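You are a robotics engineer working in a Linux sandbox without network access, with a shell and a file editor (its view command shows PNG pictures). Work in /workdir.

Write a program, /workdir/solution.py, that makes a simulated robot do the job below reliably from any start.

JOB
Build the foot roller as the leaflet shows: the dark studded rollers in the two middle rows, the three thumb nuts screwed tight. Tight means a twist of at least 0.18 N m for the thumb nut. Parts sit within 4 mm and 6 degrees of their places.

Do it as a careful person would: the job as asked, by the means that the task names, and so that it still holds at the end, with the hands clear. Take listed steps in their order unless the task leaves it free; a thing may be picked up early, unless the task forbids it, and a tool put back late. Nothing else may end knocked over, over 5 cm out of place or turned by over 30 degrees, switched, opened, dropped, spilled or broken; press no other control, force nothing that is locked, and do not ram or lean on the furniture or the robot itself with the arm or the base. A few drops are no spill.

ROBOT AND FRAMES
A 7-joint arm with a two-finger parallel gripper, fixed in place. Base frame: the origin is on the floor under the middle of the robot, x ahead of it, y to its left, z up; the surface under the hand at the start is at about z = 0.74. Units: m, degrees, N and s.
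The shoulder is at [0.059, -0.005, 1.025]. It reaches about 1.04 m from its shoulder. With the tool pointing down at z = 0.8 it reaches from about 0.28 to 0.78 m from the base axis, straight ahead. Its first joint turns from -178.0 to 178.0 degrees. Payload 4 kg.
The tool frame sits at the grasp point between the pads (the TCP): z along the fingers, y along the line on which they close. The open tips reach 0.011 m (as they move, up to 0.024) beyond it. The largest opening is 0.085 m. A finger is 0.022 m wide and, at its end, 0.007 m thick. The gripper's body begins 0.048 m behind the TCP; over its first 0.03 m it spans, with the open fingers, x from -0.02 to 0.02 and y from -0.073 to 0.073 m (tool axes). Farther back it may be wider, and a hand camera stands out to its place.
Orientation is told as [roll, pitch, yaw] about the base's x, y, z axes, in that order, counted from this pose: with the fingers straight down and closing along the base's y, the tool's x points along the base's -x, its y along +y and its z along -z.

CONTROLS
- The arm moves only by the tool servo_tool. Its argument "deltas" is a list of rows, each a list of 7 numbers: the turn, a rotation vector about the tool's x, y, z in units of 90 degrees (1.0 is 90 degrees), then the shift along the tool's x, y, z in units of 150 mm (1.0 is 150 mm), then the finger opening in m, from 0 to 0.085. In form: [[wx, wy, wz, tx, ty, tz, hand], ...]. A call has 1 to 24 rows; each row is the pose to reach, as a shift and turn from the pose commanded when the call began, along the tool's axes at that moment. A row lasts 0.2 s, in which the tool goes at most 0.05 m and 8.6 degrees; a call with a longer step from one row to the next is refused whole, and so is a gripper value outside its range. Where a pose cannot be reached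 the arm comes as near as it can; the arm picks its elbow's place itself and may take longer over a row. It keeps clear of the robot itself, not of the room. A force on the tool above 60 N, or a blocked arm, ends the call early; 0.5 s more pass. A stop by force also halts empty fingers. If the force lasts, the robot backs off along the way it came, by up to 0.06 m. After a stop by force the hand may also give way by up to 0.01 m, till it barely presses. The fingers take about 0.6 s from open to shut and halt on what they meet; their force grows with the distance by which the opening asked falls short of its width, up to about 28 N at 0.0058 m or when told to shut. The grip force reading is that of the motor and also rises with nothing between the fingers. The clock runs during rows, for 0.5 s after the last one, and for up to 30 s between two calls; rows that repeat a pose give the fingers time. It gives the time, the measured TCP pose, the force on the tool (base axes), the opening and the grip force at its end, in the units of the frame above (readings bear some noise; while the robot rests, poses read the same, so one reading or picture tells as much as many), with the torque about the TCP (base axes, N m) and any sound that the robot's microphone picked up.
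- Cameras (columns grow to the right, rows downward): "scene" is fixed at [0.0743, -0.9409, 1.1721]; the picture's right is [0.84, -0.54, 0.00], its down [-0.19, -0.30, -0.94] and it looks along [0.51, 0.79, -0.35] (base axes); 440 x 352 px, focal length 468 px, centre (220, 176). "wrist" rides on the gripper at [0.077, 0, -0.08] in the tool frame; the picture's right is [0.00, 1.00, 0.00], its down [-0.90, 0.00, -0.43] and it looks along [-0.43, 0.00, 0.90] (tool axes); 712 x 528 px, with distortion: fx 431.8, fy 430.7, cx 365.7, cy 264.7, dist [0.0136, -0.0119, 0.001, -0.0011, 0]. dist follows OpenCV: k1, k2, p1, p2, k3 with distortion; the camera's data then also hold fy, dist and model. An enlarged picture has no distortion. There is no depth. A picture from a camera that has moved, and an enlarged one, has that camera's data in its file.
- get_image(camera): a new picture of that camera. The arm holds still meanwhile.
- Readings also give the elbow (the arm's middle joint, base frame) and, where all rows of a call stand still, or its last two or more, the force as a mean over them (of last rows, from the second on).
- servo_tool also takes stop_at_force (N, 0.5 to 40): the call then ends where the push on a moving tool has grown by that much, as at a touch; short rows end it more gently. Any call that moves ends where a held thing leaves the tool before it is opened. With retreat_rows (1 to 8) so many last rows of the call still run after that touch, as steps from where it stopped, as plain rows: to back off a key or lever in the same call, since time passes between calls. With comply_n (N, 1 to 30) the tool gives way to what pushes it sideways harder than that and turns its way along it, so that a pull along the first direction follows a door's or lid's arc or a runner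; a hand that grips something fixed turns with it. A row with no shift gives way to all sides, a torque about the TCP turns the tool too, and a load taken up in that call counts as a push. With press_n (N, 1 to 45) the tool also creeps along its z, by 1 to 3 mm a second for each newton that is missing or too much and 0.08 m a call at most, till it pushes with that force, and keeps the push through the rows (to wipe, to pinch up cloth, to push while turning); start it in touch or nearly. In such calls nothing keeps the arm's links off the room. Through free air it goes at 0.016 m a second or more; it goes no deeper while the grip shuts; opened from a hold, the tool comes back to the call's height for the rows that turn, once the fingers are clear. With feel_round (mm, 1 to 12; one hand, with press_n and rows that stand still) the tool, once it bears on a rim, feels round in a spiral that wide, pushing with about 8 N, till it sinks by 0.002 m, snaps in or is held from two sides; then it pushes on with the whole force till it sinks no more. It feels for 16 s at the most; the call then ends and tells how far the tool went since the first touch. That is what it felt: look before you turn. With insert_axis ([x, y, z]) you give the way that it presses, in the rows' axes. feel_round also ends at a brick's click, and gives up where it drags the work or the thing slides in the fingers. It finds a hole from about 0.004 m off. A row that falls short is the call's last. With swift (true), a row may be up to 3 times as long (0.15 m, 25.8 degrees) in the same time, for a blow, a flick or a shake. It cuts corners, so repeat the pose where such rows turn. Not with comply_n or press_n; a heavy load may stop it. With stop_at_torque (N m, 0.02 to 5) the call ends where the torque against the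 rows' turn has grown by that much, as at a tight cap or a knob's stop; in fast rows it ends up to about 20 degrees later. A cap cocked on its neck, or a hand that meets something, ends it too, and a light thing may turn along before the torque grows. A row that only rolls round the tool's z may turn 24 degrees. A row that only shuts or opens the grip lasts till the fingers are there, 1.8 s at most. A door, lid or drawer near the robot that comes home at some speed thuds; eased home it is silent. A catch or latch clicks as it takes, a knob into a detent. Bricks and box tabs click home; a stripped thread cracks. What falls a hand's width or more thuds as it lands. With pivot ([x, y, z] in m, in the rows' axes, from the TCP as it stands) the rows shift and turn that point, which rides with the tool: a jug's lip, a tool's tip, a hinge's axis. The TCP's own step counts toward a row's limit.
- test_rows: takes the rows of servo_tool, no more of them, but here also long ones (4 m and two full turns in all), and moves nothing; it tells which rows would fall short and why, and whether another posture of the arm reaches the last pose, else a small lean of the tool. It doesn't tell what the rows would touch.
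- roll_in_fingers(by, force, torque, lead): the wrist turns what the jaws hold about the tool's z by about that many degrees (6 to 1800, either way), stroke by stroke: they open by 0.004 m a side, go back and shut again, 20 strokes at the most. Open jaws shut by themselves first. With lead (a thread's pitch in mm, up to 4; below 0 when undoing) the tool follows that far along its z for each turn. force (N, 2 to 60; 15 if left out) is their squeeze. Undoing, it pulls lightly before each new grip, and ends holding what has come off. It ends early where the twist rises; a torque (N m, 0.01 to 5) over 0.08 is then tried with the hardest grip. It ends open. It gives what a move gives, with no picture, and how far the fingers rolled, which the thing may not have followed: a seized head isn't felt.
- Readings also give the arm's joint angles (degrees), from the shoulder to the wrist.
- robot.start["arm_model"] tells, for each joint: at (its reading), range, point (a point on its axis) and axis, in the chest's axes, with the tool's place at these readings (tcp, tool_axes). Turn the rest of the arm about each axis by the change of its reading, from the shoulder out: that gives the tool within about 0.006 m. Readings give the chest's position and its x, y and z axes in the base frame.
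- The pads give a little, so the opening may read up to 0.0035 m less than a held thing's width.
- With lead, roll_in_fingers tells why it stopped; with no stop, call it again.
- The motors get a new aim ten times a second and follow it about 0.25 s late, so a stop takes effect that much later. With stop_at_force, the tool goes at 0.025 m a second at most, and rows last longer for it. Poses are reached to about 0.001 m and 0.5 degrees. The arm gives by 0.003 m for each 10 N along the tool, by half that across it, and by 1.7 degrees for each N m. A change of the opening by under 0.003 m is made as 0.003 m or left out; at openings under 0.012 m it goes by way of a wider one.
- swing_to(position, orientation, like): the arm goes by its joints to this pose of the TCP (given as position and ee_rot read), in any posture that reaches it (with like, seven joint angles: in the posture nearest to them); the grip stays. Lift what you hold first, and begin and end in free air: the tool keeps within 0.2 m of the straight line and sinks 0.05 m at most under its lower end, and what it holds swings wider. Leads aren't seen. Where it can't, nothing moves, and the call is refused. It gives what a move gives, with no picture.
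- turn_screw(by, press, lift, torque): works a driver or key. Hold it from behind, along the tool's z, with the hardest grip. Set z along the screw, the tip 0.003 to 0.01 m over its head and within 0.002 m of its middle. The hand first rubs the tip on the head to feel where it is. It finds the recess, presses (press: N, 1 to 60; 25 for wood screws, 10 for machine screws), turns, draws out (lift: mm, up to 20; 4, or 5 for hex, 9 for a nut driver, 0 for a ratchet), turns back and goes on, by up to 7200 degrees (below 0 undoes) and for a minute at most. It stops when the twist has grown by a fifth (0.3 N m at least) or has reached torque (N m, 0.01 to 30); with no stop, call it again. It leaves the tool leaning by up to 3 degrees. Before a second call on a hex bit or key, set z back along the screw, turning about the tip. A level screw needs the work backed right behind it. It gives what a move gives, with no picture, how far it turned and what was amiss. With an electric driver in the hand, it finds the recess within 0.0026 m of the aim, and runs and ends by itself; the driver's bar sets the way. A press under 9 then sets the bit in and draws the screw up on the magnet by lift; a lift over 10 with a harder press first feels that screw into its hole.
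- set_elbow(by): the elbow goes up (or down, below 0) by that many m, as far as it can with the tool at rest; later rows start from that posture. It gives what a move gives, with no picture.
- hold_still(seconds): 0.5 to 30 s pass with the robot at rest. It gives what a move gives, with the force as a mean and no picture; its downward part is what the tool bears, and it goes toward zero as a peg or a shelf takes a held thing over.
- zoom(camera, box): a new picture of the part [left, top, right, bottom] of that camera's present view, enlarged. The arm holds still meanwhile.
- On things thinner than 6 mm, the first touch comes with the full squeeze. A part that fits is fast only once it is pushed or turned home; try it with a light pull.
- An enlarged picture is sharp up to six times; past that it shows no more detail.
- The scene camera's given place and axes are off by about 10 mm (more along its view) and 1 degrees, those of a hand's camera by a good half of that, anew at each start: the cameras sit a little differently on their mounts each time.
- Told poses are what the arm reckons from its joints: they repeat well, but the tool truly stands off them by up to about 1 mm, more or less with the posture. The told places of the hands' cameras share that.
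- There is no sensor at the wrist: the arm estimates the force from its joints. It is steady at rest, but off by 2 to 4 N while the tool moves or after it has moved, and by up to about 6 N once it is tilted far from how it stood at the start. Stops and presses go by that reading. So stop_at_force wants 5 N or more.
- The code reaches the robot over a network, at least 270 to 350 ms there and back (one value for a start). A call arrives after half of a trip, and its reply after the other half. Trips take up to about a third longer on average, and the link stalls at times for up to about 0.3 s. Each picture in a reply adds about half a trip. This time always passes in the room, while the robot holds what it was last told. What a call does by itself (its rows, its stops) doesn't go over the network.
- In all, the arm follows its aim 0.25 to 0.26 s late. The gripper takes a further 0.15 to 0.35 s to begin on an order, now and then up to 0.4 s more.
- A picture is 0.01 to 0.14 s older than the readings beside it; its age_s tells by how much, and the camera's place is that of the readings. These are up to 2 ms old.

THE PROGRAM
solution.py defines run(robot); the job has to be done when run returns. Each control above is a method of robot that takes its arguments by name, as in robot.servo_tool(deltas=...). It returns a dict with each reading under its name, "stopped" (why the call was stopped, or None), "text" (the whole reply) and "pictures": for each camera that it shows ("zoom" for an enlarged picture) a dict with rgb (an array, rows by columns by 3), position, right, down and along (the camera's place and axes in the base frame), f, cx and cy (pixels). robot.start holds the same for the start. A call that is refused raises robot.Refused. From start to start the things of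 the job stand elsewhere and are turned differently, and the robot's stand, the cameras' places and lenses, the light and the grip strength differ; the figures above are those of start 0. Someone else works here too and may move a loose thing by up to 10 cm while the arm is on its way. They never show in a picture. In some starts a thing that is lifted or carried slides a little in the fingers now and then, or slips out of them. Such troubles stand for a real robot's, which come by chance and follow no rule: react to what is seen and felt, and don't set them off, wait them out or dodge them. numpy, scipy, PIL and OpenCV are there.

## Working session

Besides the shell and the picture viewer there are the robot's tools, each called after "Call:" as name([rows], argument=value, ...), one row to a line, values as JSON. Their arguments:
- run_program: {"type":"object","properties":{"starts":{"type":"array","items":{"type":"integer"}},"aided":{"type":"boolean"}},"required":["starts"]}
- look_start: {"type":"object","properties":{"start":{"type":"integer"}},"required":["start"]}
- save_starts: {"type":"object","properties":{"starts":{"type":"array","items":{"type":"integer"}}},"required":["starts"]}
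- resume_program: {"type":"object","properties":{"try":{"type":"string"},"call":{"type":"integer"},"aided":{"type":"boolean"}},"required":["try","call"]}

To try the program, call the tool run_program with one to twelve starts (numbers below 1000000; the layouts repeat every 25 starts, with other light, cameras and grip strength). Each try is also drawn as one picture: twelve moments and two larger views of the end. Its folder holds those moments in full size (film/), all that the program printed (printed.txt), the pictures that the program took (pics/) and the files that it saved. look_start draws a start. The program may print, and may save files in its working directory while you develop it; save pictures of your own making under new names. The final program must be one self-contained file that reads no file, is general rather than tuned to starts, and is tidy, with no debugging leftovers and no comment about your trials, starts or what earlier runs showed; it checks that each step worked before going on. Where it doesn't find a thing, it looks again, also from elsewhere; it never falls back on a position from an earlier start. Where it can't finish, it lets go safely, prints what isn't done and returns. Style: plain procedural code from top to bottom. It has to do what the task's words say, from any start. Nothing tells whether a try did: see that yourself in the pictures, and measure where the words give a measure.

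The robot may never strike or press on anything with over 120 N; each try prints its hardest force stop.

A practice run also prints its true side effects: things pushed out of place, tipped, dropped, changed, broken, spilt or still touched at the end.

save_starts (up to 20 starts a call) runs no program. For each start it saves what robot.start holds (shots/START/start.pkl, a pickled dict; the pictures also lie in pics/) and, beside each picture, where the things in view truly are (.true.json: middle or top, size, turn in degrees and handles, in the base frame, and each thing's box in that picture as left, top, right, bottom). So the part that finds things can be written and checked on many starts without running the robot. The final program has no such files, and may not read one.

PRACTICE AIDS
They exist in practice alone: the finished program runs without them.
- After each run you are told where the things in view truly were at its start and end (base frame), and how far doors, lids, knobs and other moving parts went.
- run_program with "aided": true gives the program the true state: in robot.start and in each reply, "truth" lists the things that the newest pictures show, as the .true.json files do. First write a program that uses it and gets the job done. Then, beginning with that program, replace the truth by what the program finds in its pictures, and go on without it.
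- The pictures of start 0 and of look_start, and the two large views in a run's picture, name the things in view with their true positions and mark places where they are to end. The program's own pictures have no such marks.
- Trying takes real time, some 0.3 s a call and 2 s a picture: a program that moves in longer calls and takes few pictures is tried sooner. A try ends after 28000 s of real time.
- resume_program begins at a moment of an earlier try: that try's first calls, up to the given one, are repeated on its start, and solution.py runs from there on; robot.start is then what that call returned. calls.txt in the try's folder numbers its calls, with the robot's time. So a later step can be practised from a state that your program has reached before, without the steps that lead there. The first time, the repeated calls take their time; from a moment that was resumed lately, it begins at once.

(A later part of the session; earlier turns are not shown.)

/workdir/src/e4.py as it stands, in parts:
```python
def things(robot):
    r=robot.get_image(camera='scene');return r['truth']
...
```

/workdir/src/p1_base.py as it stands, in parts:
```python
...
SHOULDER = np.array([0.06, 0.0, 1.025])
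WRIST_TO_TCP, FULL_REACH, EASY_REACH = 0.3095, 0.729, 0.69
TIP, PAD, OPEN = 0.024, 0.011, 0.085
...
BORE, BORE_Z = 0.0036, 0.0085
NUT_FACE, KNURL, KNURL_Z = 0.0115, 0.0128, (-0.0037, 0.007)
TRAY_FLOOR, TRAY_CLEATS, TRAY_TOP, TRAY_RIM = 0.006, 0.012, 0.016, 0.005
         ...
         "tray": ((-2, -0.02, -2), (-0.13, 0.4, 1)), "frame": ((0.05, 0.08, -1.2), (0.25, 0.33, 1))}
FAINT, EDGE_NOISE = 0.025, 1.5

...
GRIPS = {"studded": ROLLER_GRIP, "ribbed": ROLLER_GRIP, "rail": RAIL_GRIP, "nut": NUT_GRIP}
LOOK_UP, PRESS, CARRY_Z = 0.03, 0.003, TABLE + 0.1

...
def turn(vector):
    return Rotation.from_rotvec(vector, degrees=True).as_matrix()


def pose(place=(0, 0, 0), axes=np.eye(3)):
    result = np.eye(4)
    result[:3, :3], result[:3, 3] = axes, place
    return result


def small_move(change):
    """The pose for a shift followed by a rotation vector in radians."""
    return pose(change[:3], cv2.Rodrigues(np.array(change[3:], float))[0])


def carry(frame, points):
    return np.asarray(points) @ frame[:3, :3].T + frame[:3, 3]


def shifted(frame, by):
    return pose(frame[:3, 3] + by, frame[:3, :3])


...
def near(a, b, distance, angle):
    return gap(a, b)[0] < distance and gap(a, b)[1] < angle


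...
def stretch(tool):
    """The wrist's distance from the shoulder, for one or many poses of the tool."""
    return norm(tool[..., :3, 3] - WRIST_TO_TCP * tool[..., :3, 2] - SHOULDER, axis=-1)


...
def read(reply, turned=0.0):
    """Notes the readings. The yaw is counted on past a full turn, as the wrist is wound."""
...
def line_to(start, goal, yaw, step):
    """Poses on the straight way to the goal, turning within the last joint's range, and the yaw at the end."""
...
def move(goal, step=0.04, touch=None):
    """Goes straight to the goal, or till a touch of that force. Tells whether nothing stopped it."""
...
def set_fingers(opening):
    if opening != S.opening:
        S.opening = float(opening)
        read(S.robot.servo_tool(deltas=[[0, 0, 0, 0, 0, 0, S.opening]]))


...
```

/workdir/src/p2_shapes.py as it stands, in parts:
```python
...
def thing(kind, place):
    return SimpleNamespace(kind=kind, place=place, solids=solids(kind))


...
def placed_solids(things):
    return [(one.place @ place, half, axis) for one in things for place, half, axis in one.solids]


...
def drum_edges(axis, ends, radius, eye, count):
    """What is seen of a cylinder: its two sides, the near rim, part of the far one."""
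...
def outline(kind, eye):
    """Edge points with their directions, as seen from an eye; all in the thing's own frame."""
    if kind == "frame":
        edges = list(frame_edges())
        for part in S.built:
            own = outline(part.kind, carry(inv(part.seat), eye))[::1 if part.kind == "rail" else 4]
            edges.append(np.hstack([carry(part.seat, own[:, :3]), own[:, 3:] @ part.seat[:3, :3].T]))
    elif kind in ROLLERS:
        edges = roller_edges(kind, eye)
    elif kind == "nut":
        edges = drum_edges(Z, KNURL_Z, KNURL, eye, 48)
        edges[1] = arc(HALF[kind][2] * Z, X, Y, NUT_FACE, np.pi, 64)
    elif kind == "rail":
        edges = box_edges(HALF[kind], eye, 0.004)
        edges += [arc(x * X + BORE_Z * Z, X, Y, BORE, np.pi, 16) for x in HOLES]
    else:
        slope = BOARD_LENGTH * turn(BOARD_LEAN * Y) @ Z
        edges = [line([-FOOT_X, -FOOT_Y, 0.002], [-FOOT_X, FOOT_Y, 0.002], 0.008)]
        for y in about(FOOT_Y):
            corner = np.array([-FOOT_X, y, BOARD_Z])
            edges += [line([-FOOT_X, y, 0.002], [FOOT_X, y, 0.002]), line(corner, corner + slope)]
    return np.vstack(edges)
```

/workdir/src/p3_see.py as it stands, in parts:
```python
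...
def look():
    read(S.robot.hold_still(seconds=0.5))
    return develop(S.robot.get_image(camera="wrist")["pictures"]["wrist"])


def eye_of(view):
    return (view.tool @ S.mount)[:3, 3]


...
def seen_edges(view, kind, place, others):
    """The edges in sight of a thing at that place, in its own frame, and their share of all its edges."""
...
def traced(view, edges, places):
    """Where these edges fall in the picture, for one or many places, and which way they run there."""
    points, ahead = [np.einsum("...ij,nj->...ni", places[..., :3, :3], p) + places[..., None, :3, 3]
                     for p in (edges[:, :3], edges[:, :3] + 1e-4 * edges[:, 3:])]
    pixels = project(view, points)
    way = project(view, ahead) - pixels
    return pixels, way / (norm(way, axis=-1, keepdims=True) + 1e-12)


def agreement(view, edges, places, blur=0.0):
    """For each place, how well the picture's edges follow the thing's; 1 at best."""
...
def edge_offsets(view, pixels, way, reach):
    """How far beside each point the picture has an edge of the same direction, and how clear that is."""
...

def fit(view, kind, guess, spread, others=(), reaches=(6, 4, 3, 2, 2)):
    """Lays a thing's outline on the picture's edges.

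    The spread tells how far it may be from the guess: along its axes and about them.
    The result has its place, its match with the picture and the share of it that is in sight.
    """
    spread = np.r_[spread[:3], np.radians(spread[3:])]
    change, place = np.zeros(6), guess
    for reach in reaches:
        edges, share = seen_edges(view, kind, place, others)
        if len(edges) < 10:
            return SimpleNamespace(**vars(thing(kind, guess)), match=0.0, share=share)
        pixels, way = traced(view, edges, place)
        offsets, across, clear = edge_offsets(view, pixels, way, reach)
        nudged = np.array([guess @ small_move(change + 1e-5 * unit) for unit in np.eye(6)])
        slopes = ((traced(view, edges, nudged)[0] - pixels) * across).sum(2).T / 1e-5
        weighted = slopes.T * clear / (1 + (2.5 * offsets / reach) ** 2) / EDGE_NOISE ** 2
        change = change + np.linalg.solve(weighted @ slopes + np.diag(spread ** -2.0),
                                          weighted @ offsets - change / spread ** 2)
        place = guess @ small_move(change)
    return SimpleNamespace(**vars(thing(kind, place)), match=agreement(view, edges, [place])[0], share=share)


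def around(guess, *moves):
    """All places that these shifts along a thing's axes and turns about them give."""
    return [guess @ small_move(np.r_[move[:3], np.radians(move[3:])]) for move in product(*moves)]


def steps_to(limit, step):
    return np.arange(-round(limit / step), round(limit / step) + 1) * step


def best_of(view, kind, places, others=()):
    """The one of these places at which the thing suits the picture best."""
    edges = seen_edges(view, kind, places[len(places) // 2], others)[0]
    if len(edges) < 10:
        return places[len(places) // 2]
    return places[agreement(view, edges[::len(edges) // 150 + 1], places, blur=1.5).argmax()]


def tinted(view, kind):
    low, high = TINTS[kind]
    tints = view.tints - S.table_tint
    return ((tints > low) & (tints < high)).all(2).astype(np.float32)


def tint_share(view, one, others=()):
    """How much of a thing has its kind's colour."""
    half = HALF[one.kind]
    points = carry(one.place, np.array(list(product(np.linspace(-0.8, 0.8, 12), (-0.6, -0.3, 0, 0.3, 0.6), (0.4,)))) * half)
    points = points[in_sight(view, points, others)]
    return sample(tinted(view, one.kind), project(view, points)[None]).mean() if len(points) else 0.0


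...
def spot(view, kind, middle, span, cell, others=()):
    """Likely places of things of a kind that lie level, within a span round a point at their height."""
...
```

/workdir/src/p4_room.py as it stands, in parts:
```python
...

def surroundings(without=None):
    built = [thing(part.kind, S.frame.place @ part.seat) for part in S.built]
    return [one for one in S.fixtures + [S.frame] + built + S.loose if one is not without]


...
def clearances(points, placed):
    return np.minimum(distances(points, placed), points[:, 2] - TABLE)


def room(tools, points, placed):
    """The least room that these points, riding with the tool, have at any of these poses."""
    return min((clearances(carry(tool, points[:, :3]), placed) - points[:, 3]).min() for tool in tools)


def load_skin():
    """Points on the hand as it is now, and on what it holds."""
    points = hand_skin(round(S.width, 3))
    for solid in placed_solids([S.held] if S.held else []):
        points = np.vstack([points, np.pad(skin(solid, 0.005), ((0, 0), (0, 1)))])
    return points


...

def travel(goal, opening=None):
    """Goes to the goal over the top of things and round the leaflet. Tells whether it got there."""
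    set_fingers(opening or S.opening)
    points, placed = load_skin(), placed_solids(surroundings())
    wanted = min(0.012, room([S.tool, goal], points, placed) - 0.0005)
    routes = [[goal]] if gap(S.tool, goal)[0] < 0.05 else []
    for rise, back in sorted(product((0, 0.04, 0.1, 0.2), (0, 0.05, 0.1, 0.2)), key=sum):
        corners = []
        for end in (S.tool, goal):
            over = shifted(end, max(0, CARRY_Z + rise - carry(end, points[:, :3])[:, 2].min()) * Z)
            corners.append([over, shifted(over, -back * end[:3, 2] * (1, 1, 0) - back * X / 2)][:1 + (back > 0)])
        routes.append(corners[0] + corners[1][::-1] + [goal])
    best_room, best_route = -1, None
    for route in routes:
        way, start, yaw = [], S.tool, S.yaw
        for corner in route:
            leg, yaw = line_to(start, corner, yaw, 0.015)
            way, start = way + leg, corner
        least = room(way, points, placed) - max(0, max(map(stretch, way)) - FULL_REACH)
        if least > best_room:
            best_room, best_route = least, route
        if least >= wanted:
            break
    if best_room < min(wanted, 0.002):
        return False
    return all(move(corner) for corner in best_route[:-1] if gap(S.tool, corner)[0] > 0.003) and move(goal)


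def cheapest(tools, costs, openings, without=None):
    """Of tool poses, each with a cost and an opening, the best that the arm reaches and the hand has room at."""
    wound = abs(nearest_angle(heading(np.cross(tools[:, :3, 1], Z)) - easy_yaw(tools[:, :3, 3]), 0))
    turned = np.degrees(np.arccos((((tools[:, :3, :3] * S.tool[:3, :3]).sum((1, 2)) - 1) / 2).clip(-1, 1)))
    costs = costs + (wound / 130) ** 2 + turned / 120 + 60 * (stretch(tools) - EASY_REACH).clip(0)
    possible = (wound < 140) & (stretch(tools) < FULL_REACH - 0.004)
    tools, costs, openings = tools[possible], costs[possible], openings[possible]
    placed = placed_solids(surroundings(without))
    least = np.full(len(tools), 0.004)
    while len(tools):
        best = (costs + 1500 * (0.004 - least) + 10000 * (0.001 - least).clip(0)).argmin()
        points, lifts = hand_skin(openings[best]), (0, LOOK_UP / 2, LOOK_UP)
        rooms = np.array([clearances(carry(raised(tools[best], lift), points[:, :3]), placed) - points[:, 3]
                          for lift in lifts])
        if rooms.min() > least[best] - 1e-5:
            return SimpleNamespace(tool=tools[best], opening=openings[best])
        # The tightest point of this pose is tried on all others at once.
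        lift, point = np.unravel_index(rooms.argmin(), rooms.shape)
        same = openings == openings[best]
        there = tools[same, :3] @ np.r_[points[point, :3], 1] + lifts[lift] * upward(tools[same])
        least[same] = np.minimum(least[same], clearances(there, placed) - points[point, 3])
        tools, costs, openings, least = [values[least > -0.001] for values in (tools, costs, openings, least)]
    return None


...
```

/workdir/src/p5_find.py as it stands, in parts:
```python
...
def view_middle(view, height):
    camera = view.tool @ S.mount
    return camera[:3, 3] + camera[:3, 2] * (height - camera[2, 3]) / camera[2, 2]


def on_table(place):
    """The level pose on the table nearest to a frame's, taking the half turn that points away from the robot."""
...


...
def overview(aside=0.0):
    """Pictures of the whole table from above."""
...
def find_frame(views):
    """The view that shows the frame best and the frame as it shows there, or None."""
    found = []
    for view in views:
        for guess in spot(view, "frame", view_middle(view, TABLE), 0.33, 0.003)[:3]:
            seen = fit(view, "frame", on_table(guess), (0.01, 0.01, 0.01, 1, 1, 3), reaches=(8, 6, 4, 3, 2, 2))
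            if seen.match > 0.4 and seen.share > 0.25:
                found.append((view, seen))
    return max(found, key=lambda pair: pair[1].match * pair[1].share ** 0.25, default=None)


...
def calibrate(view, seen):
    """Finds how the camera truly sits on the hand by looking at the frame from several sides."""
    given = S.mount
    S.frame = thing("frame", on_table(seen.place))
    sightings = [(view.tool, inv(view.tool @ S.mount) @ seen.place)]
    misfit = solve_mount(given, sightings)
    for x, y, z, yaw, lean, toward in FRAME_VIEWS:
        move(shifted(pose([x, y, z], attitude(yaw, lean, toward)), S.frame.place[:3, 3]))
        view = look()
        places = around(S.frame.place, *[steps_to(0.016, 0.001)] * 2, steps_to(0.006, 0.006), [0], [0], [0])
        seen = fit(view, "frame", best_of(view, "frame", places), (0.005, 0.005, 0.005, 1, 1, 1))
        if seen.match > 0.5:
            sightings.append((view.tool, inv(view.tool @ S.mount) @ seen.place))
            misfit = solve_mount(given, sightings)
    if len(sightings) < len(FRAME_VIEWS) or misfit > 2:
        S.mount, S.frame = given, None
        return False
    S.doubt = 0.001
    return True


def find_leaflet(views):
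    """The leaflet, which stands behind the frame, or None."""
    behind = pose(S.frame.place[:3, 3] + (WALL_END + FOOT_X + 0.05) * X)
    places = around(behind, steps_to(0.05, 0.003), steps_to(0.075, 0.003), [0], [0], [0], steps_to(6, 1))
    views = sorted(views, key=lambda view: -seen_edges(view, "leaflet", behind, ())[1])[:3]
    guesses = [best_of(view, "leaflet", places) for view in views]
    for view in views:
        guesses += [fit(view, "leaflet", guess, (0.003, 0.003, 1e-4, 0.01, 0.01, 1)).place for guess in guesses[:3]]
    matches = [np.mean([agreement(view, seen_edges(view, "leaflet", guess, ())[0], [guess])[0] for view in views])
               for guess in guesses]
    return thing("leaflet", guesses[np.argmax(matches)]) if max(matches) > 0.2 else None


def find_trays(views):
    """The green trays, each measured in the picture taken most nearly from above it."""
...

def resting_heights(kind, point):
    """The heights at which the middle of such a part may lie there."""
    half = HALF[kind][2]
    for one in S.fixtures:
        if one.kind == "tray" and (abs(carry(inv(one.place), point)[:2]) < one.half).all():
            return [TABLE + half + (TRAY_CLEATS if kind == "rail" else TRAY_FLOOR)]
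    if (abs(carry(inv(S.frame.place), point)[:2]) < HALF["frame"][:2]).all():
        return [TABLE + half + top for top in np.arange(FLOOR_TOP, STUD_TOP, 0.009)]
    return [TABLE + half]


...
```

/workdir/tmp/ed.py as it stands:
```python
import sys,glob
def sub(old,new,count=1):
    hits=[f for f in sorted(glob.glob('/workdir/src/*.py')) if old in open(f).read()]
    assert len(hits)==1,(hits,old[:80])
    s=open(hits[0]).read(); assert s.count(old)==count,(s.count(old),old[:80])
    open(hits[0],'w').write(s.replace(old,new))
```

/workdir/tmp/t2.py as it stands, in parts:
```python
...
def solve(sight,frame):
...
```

View /workdir/tmp/a.png

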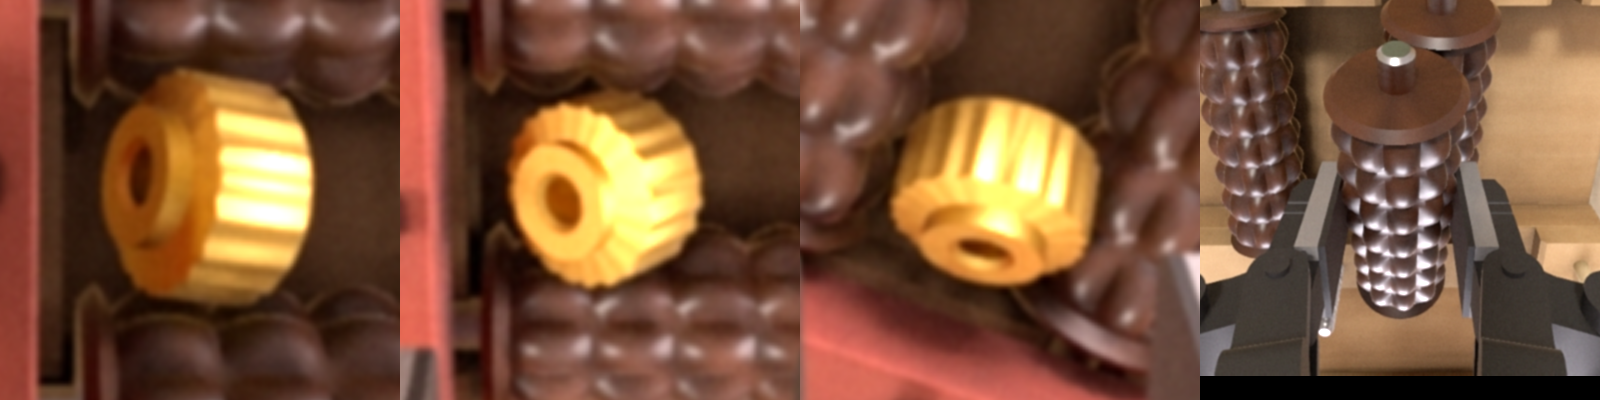

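```bash
cd /workdir && cp -r src src_v1 && python - <<'E'
exec(open('/workdir/tmp/ed.py').read())
def between(f,a,b,new):
    s=open(f).read();i=s.index(a);j=s.index(b,i) if b else len(s)
    open(f,'w').write(s[:i]+new+s[j:])
# ---- shapes
sub("NUT_FACE, KNURL, KNURL_Z = 0.0115, 0.0128, (-0.0037, 0.007)","NUT_FACE, KNURL, KNURL_Z, COLLAR, COLLAR_Z = 0.0115, 0.0128, (-0.0037, 0.007), 0.0075, (-0.0085, -0.0055)")
sub("""        edges = drum_edges(Z, KNURL_Z, KNURL, eye, 48)
        edges[1] = arc(HALF[kind][2] * Z, X, Y, NUT_FACE, np.pi, 64)
""","""        edges = drum_edges(Z, KNURL_Z, KNURL, eye, 48)
        if eye[2] > 0.2 * norm(eye):
            edges[1] = arc(HALF[kind][2] * Z, X, Y, NUT_FACE, np.pi, 64)
        else:
            edges.append(drum_edges(Z, COLLAR_Z, COLLAR, eye, 32)[0])
        if eye[2] < -0.3 * norm(eye):
            edges.append(arc(COLLAR_Z[0] * Z, X, Y, BORE, np.pi, 24))
""")
sub("""        edges += [arc(x * X + BORE_Z * Z, X, Y, BORE, np.pi, 16) for x in HOLES]
""","""        edges += [arc(x * X + np.sign(eye[2]) * BORE_Z * Z, X, Y, BORE, np.pi, 16) for x in HOLES
                  if abs(eye[2]) > 0.6 * abs(eye[1])]
""")
# ---- seeing
between('src/p3_see.py','def fit(','def around(','''def fit(views, kind, guess, spread, others=(), reaches=(6, 4, 3, 2, 2)):
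    """Lays a thing's outline on the edges in these pictures.

    The spread tells how far it may be from the guess: along its axes and about them.
    The result has its place, its match with the pictures and the share of it that is in sight.
    """
    spread = np.r_[spread[:3], np.radians(spread[3:])]
    change, place = np.zeros(6), guess
    for reach in reaches:
        sights = [(view, *seen_edges(view, kind, place, others)) for view in views]
        sights = [sight for sight in sights if len(sight[1]) >= 10]
        nudged = np.array([guess @ small_move(change + 1e-5 * unit) for unit in np.eye(6)])
        stiffness, pull = np.diag(spread ** -2.0), -change / spread ** 2
        for view, edges, _ in sights:
            pixels, way = traced(view, edges, place)
            offsets, across, clear = edge_offsets(view, pixels, way, reach)
            slopes = ((traced(view, edges, nudged)[0] - pixels) * across).sum(2).T / 1e-5
            weighted = slopes.T * clear / (1 + (2.5 * offsets / reach) ** 2) / EDGE_NOISE ** 2
            stiffness, pull = stiffness + weighted @ slopes, pull + weighted @ offsets
        change = change + np.linalg.solve(stiffness, pull)
        place = guess @ small_move(change)
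    shares = sum(share for _, _, share in sights)
    match = sum(agreement(view, edges, [place])[0] * share for view, edges, share in sights) / (shares + 1e-9)
    return SimpleNamespace(**vars(thing(kind, place)), match=match, share=shares / len(views))


''')
between('src/p3_see.py','def around(','def tinted(','''def around(guess, *moves):
    """All places that these shifts along a thing's axes and turns about them give."""
    moves = np.array(list(product(*moves)))
    changes = np.tile(np.eye(4), (len(moves), 1, 1))
    changes[:, :3, :3], changes[:, :3, 3] = turn(moves[:, 3:]), moves[:, :3]
    return guess @ changes


def steps_to(limit, step):
    return np.arange(-round(limit / step), round(limit / step) + 1) * step


def best_of(views, kind, places, others=(), blur=1.5):
    """The one of these places at which the thing suits the pictures best. The middle one sets its outline."""
    scores = np.zeros(len(places))
    for view in views:
        edges, share = seen_edges(view, kind, places[len(places) // 2], others)
        for first in range(0, len(places) * (len(edges) >= 10), 10000):
            batch = slice(first, first + 10000)
            scores[batch] += share * agreement(view, edges[::len(edges) // 150 + 1], places[batch], blur)
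    return places[scores.argmax() if scores.any() else len(places) // 2]


''')
sub('''    points = carry(one.place, np.array(list(product(np.linspace(-0.8, 0.8, 12), (-0.6, -0.3, 0, 0.3, 0.6), (0.4,)))) * half)
''','''    points = carry(one.place, np.array(list(product(np.linspace(-0.8, 0.8, 12), steps_to(0.6, 0.3), [0]))) * half)
''')
sub('''    points, ahead = [np.einsum("...ij,nj->...ni", places[..., :3, :3], p) + places[..., None, :3, 3]
''','''    points, ahead = [p @ places[..., :3, :3].swapaxes(-1, -2) + places[..., None, :3, 3]
''')
# ---- finding
sub('seen = fit(view, "frame", on_table(guess)','seen = fit([view], "frame", on_table(guess)')
sub('seen = fit(view, "frame", best_of(view, "frame", places), (0.005','seen = fit([view], "frame", best_of([view], "frame", places), (0.005')
sub('best_of(view, "leaflet", places)','best_of([view], "leaflet", places)')
sub('fit(view, "leaflet", guess','fit([view], "leaflet", guess')
between('src/p5_find.py','def resting_heights',None,'''def resting_height(kind, point):
    """The height of the middle of such a part where it lies level there."""
    for one in S.fixtures:
        if one.kind == "tray" and (abs(carry(inv(one.place), point)[:2]) < one.half).all():
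            return TABLE + HALF[kind][2] + (TRAY_CLEATS if kind == "rail" else TRAY_FLOOR)
    return TABLE + HALF[kind][2]


def at_height(view, place, height):
    """The place moved along the line of sight to that height."""
    ray = place[:3, 3] - eye_of(view)
    return shifted(place, ray * (height - place[2, 3]) / ray[2])


def screens():
    """The large things that may hide a part."""
    return [one for one in S.fixtures + [S.frame] + built_parts() if one.kind != "tray"]


def judge(views, kind, guess, spread):
    """Fits a loose part and gives it a merit, which is zero where shape or colour are wrong."""
    seen = fit(views, kind, guess, spread, screens())
    colour = np.mean([tint_share(view, seen) for view in views])
    seen.merit = seen.match * colour * seen.share ** 0.5 * (seen.match > 0.3 and colour > 0.6 and seen.share > 0.35)
    return seen


def overlap(a, others):
    """Whether the core of a part lies within one of these things."""
    core = carry(a.place, steps_to(HALF[a.kind][0] - 0.009, 0.004)[:, None] * X)
    return clearances(core, placed_solids(others)).min() < min(HALF[a.kind]) / 3


def level_parts(view, kind, middle, span, cell):
    """What may be parts of a kind that lie level on the table or in a tray, each with its merit."""
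    return [judge([view], kind, at_height(view, guess, resting_height(kind, guess[:3, 3])), LEVEL_SPREAD)
            for guess in spot(view, kind, middle, span, cell, screens()[:1])[:16]]


def missing(kind):
    return sum(step[0] == kind for step in STEPS) - sum(part.kind == kind for part in S.built + S.loose)


def admit(found):
    """Adds the best of these finds to the loose parts, as long as some are missing."""
    for one in sorted(found, key=lambda one: -one.merit):
        if one.merit > 0 and missing(one.kind) and not overlap(one, [S.frame] + built_parts() + S.loose):
            S.loose.append(one)


def survey(aside):
    """Looks over the table and notes where everything is.

    Gives the sightings of parts that could not be made out, or None if the frame or the leaflet was not found.
    """
    views = overview(aside)
    S.table_tint = np.median([view.tints[:300:4, ::4] for view in views[-3:]], (0, 1, 2))
    sighting = find_frame(views)
    if S.frame is None and not (sighting and calibrate(*sighting)):
        return None
    if sighting and not near(on_table(sighting[1].place), S.frame.place, 0.003, 1):
        S.frame.place = on_table(sighting[1].place)
    leaflet = find_leaflet(views) if not S.fixtures else S.fixtures[0]
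    if leaflet is None:
        return None
    S.fixtures, S.loose = [leaflet] + find_trays(views), []
    unclear = []
    for view, kind in product(views, filter(missing, GRIPS)):
        for one in level_parts(view, kind, view_middle(view, TABLE + TRAY_FLOOR + HALF[kind][2]), 0.36, 0.002):
            one.view = view
            unclear.append(one)
    admit(unclear)
    return sorted([one for one in unclear if not known(one.view, one)], key=lambda one: -one.match)


def known(view, one):
    """Whether a known part of the same kind shows at the same place in the picture, and lies the same way."""
    for other in built_parts() + S.loose:
        off = inv(other.place) @ at_height(view, one.place, other.place[2, 3])
        aligned = one.kind == "nut" or abs(off[0, 0]) > 0.99
        if other.kind == one.kind and aligned and (abs(off[:2, 3]) < 0.5 * np.array(HALF[one.kind][:2])).all():
            return True
    return False


def close_views(point):
    """Pictures of a spot from three sides."""
    rolls = np.array([pose(axes=turn(roll * Z)) for roll in range(0, 360, 30)])
    ways = np.array([turn(side * Z) @ turn(lean * Y) for side in range(0, 360, 30) for lean in (10, 22, 35, 50)])
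    cameras = np.array([pose(point, way @ FINGERS_DOWN) for way in ways])[:, None] @ rolls
    tools = (cameras @ pose([0, 0.025, -VIEW_DISTANCE]) @ inv(S.mount)).reshape(-1, 4, 4)
    views = []
    for side in (180, 60, -60):
        costs = 20 * norm(ways[:, :, 2] - turn(side * Z) @ turn(22 * Y) @ Z, axis=1)
        plan = cheapest(tools, costs.repeat(len(rolls)), np.full(len(tools), OPEN))
        if plan and travel(plan.tool, OPEN):
            views.append(look())
    return views


def settle(views, view, guess):
    """The part that shows like the guess in one view, lying at any height and in any way."""
    kind = guess.kind
    heights = TABLE + np.arange(0.008, 0.085, 0.003)
    if kind == "nut":
        places = [at_height(view, guess.place, height) for height in heights]
        colours = [np.mean([tint_share(one, thing(kind, place)) for one in views]) for place in places]
        middle = np.mean([place[:3, 3] for place, colour in zip(places, colours) if colour >= 0.95 * max(colours)], 0)
        guesses = [pose(middle, turn(side * Z) @ turn(tilt * Y)) for tilt in range(0, 181, 30)
                   for side in np.arange(0, 360, 360 / round(1 + 11 * np.sin(np.radians(tilt))))]
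        guesses = [best_of(views, kind, around(one, *[steps_to(0.006, 0.0015)] * 3, [0], [0], [0])) for one in guesses]
    else:
        slopes = steps_to(0.4, 0.08) * 40 ** 0.5 * HALF[kind][0] ** -0.7
        places = [around(at_height(view, guess.place, height), steps_to(0.012, 0.003), steps_to(0.002, 0.002), [0], [0],
                         slopes, steps_to(4, 2)) for height in heights]
        place = best_of(views, kind, np.concatenate(places), blur=2.5)
        place = best_of(views, kind, around(place, steps_to(HALF[kind][0] / 2, 0.0015), *[steps_to(0.002, 0.001)] * 2,
                                            [0], steps_to(3, 1.5), steps_to(1, 1)))
        guesses = [place @ pose(axes=turn(roll * X)) for roll in (steps_to(80, 20) if kind == "rail" else [0])]
    found = [fit(views, kind, one, FREE_SPREAD[kind], reaches=(5, 3)) for one in guesses]
    return [judge(views, kind, one.place, FREE_SPREAD[kind]) for one in sorted(found, key=lambda one: -one.match)[:3]]


def examine(kind, point):
    """Looks closely round a spot for parts of a kind, however they lie."""
    point = np.r_[point[:2], TABLE + 0.035]
    views = close_views(point)
    if len(views) < 2:
        return
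    seen = fit(views, "frame", S.frame.place, (0.002, 0.002, 0.0005, 0.1, 0.1, 0.7))
    if seen.match > 0.35 and seen.share > 0.3:
        S.frame.place = seen.place
    nearby = [one for one in S.loose if one.kind == kind and norm(one.place[:3, 3] - point) < 0.1]
    S.loose = [one for one in S.loose if not any(one is other for other in nearby)]
    admit([judge(views, kind, one.place, LEVEL_SPREAD) for one in nearby])
    found = []
    for view, height in product(views, (-0.015, 0.015)):
        guesses = [thing(kind, place) for place in spot(view, kind, point + height * Z, 0.17, 0.0015, screens()[:1])]
        for guess in [one for one in guesses if not known(view, one)][:2]:
            found += settle(views, view, guess)
    admit(found)
''')
# ---- room
sub('''def surroundings(without=None):
    built = [thing(part.kind, S.frame.place @ part.seat) for part in S.built]
    return [one for one in S.fixtures + [S.frame] + built + S.loose if one is not without]
''','''def built_parts():
    return [thing(part.kind, S.frame.place @ part.seat) for part in S.built]


def surroundings(without=None):
    return [one for one in S.fixtures + [S.frame] + built_parts() + S.loose if one is not without]
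''')
between('src/p4_room.py','def travel(','def cheapest(','''def travel(goal, opening=None):
    """Goes to the goal over the top of things and round the leaflet. Tells whether it got there."""
    set_fingers(opening or S.opening)
    points, placed = load_skin(), placed_solids(surroundings())
    ends = [(end, room([end], points, placed)) for end in (S.tool, goal)]
    routes = [[goal]] if near(S.tool, goal, 0.05, 30) else []
    for rise, back in sorted(product((0, 0.02, 0.05, 0.1, 0.2), (0, 0.05, 0.1, 0.2)), key=sum):
        corners = []
        for end in (S.tool, goal):
            over = shifted(end, max(0, CARRY_Z + rise - carry(end, points[:, :3])[:, 2].min()) * Z)
            corners.append([over, shifted(over, -back * end[:3, 2] * (1, 1, 0) - back * X / 2)][:1 + (back > 0)])
        routes.append(corners[0] + corners[1][::-1] + [goal])
    least_lack, best_route = 0.008, None
    for route in routes:
        way, start, yaw = [], S.tool, S.yaw
        for corner in route:
            leg, yaw = line_to(start, corner, yaw, 0.012)
            way, start = way + leg, corner
        lack = max(stretch(np.array(way))) - FULL_REACH
        for tool in way:
            if lack < least_lack:
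                wanted = min(0.012, *[left + 0.1 * gap(end, tool)[0] for end, left in ends])
                lack = max(lack, wanted - room([tool], points, placed))
        if lack < least_lack:
            least_lack, best_route = lack, route
        if lack < 0.001:
            break
    for corner in best_route or []:
        lowering = corner is goal and corner[2, 3] < S.tool[2, 3] - 0.005 and near(corner, S.tool, 0.12, 5)
        if not near(S.tool, corner, 0.002, 1) and not move(corner, 0.02 if S.held else 0.04, 10 * lowering):
            return False
    return near(S.tool, goal, 0.008, 5)


''')
sub('''    possible = (wound < 140) & (stretch(tools) < FULL_REACH - 0.004)
''','''    wrists = tools[:, :2, 3] - WRIST_TO_TCP * tools[:, :2, 2]
    possible = (wound < 140) & (stretch(tools) < FULL_REACH - 0.004) & (norm(wrists, axis=1) > NEAREST_WRIST)
    possible &= tools[:, 2, 2] < -0.35
''')
sub("WRIST_TO_TCP, FULL_REACH, EASY_REACH = 0.3095, 0.729, 0.69","WRIST_TO_TCP, FULL_REACH, EASY_REACH, NEAREST_WRIST = 0.3095, 0.729, 0.69, 0.28")
sub("CARRY_Z = 0.03, 0.003, TABLE + 0.1","CARRY_Z = 0.03, 0.003, TABLE + 0.085")
sub("FAINT, EDGE_NOISE = 0.025, 1.5","""FAINT, EDGE_NOISE, VIEW_DISTANCE = 0.025, 1.5, 0.23
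LEVEL_SPREAD = (0.003, 0.003, 0.001, 0.5, 0.5, 3)
FREE_SPREAD = {"studded": (0.003, 0.003, 0.003, 0.1, 5, 5), "ribbed": (0.003, 0.003, 0.003, 0.1, 5, 5),
               "rail": (0.003, 0.003, 0.003, 10, 3, 3), "nut": (0.003, 0.003, 0.003, 20, 20, 0.1)}""")
E
sed -n '/^def level_like/,$p' src/p4_room.py
```

```text
def level_like(place):
    """The same place and length direction, with z as far up as it goes."""
    x = place[:3, 0]
    y = np.cross(Z, x) / norm(np.cross(Z, x))
    return pose(place[:3, 3], np.c_[x, y, np.cross(x, y)])


def turnings(kind):
    """The turns that leave a part as it was."""
    if kind == "nut":
        return np.array([pose(axes=turn(yaw * Z)) for yaw in range(0, 360, 3)])
    spins = steps_to(32, 8) if kind in ROLLERS else [0]
    return np.array([pose(axes=turn(yaw * Z) @ turn(spin * X)) for yaw in (0, 180) for spin in spins])


def sideways_lean(tools):
    return np.degrees(np.arcsin(abs(tools[..., 2, 1]).clip(0, 1)))


def plan_grasp(part):
    """The tool pose and the opening with which to take a part, or None.

    Beside an obstacle the hand may open wider and stand off-centre; the closing finger then draws the part in.
    """
    grip = GRIPS[part.kind]
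    bodies = (level_like(part.place) if part.kind in ROLLERS else part.place) @ turnings(part.kind)
    tools, costs, openings = [], [], []
    for pitch, along, aside, higher in product(grip.pitches, grip.alongs, grip.asides, grip.highers):
        height = higher - grip.depth + PAD * (np.cos(np.radians(pitch)) + abs(np.sin(np.radians(pitch))))
        tools.append(bodies @ pose([along, aside, height], attitude(180, pitch)) @ pose((PAD - TIP) * Z))
        costs.append(abs(pitch - grip.pitches[0]) / 20 + sideways_lean(bodies) / 16
                     + 5 * abs(along) / HALF[part.kind][0] + abs(aside) / 0.005 + higher / 0.0015)
        openings.append(np.full(len(bodies), min(OPEN, grip.opening + 2 * abs(aside))))
    return cheapest(*map(np.concatenate, (tools, costs, openings)), part)


def plan_seating(seat):
    """The tool pose that brings the held part into its seat, or None."""
    tools = seat @ turnings(S.held.kind) @ inv(S.held.place)
    return cheapest(tools, sideways_lean(tools) / 16, np.full(len(tools), GRIPS[S.held.kind].opening))
```

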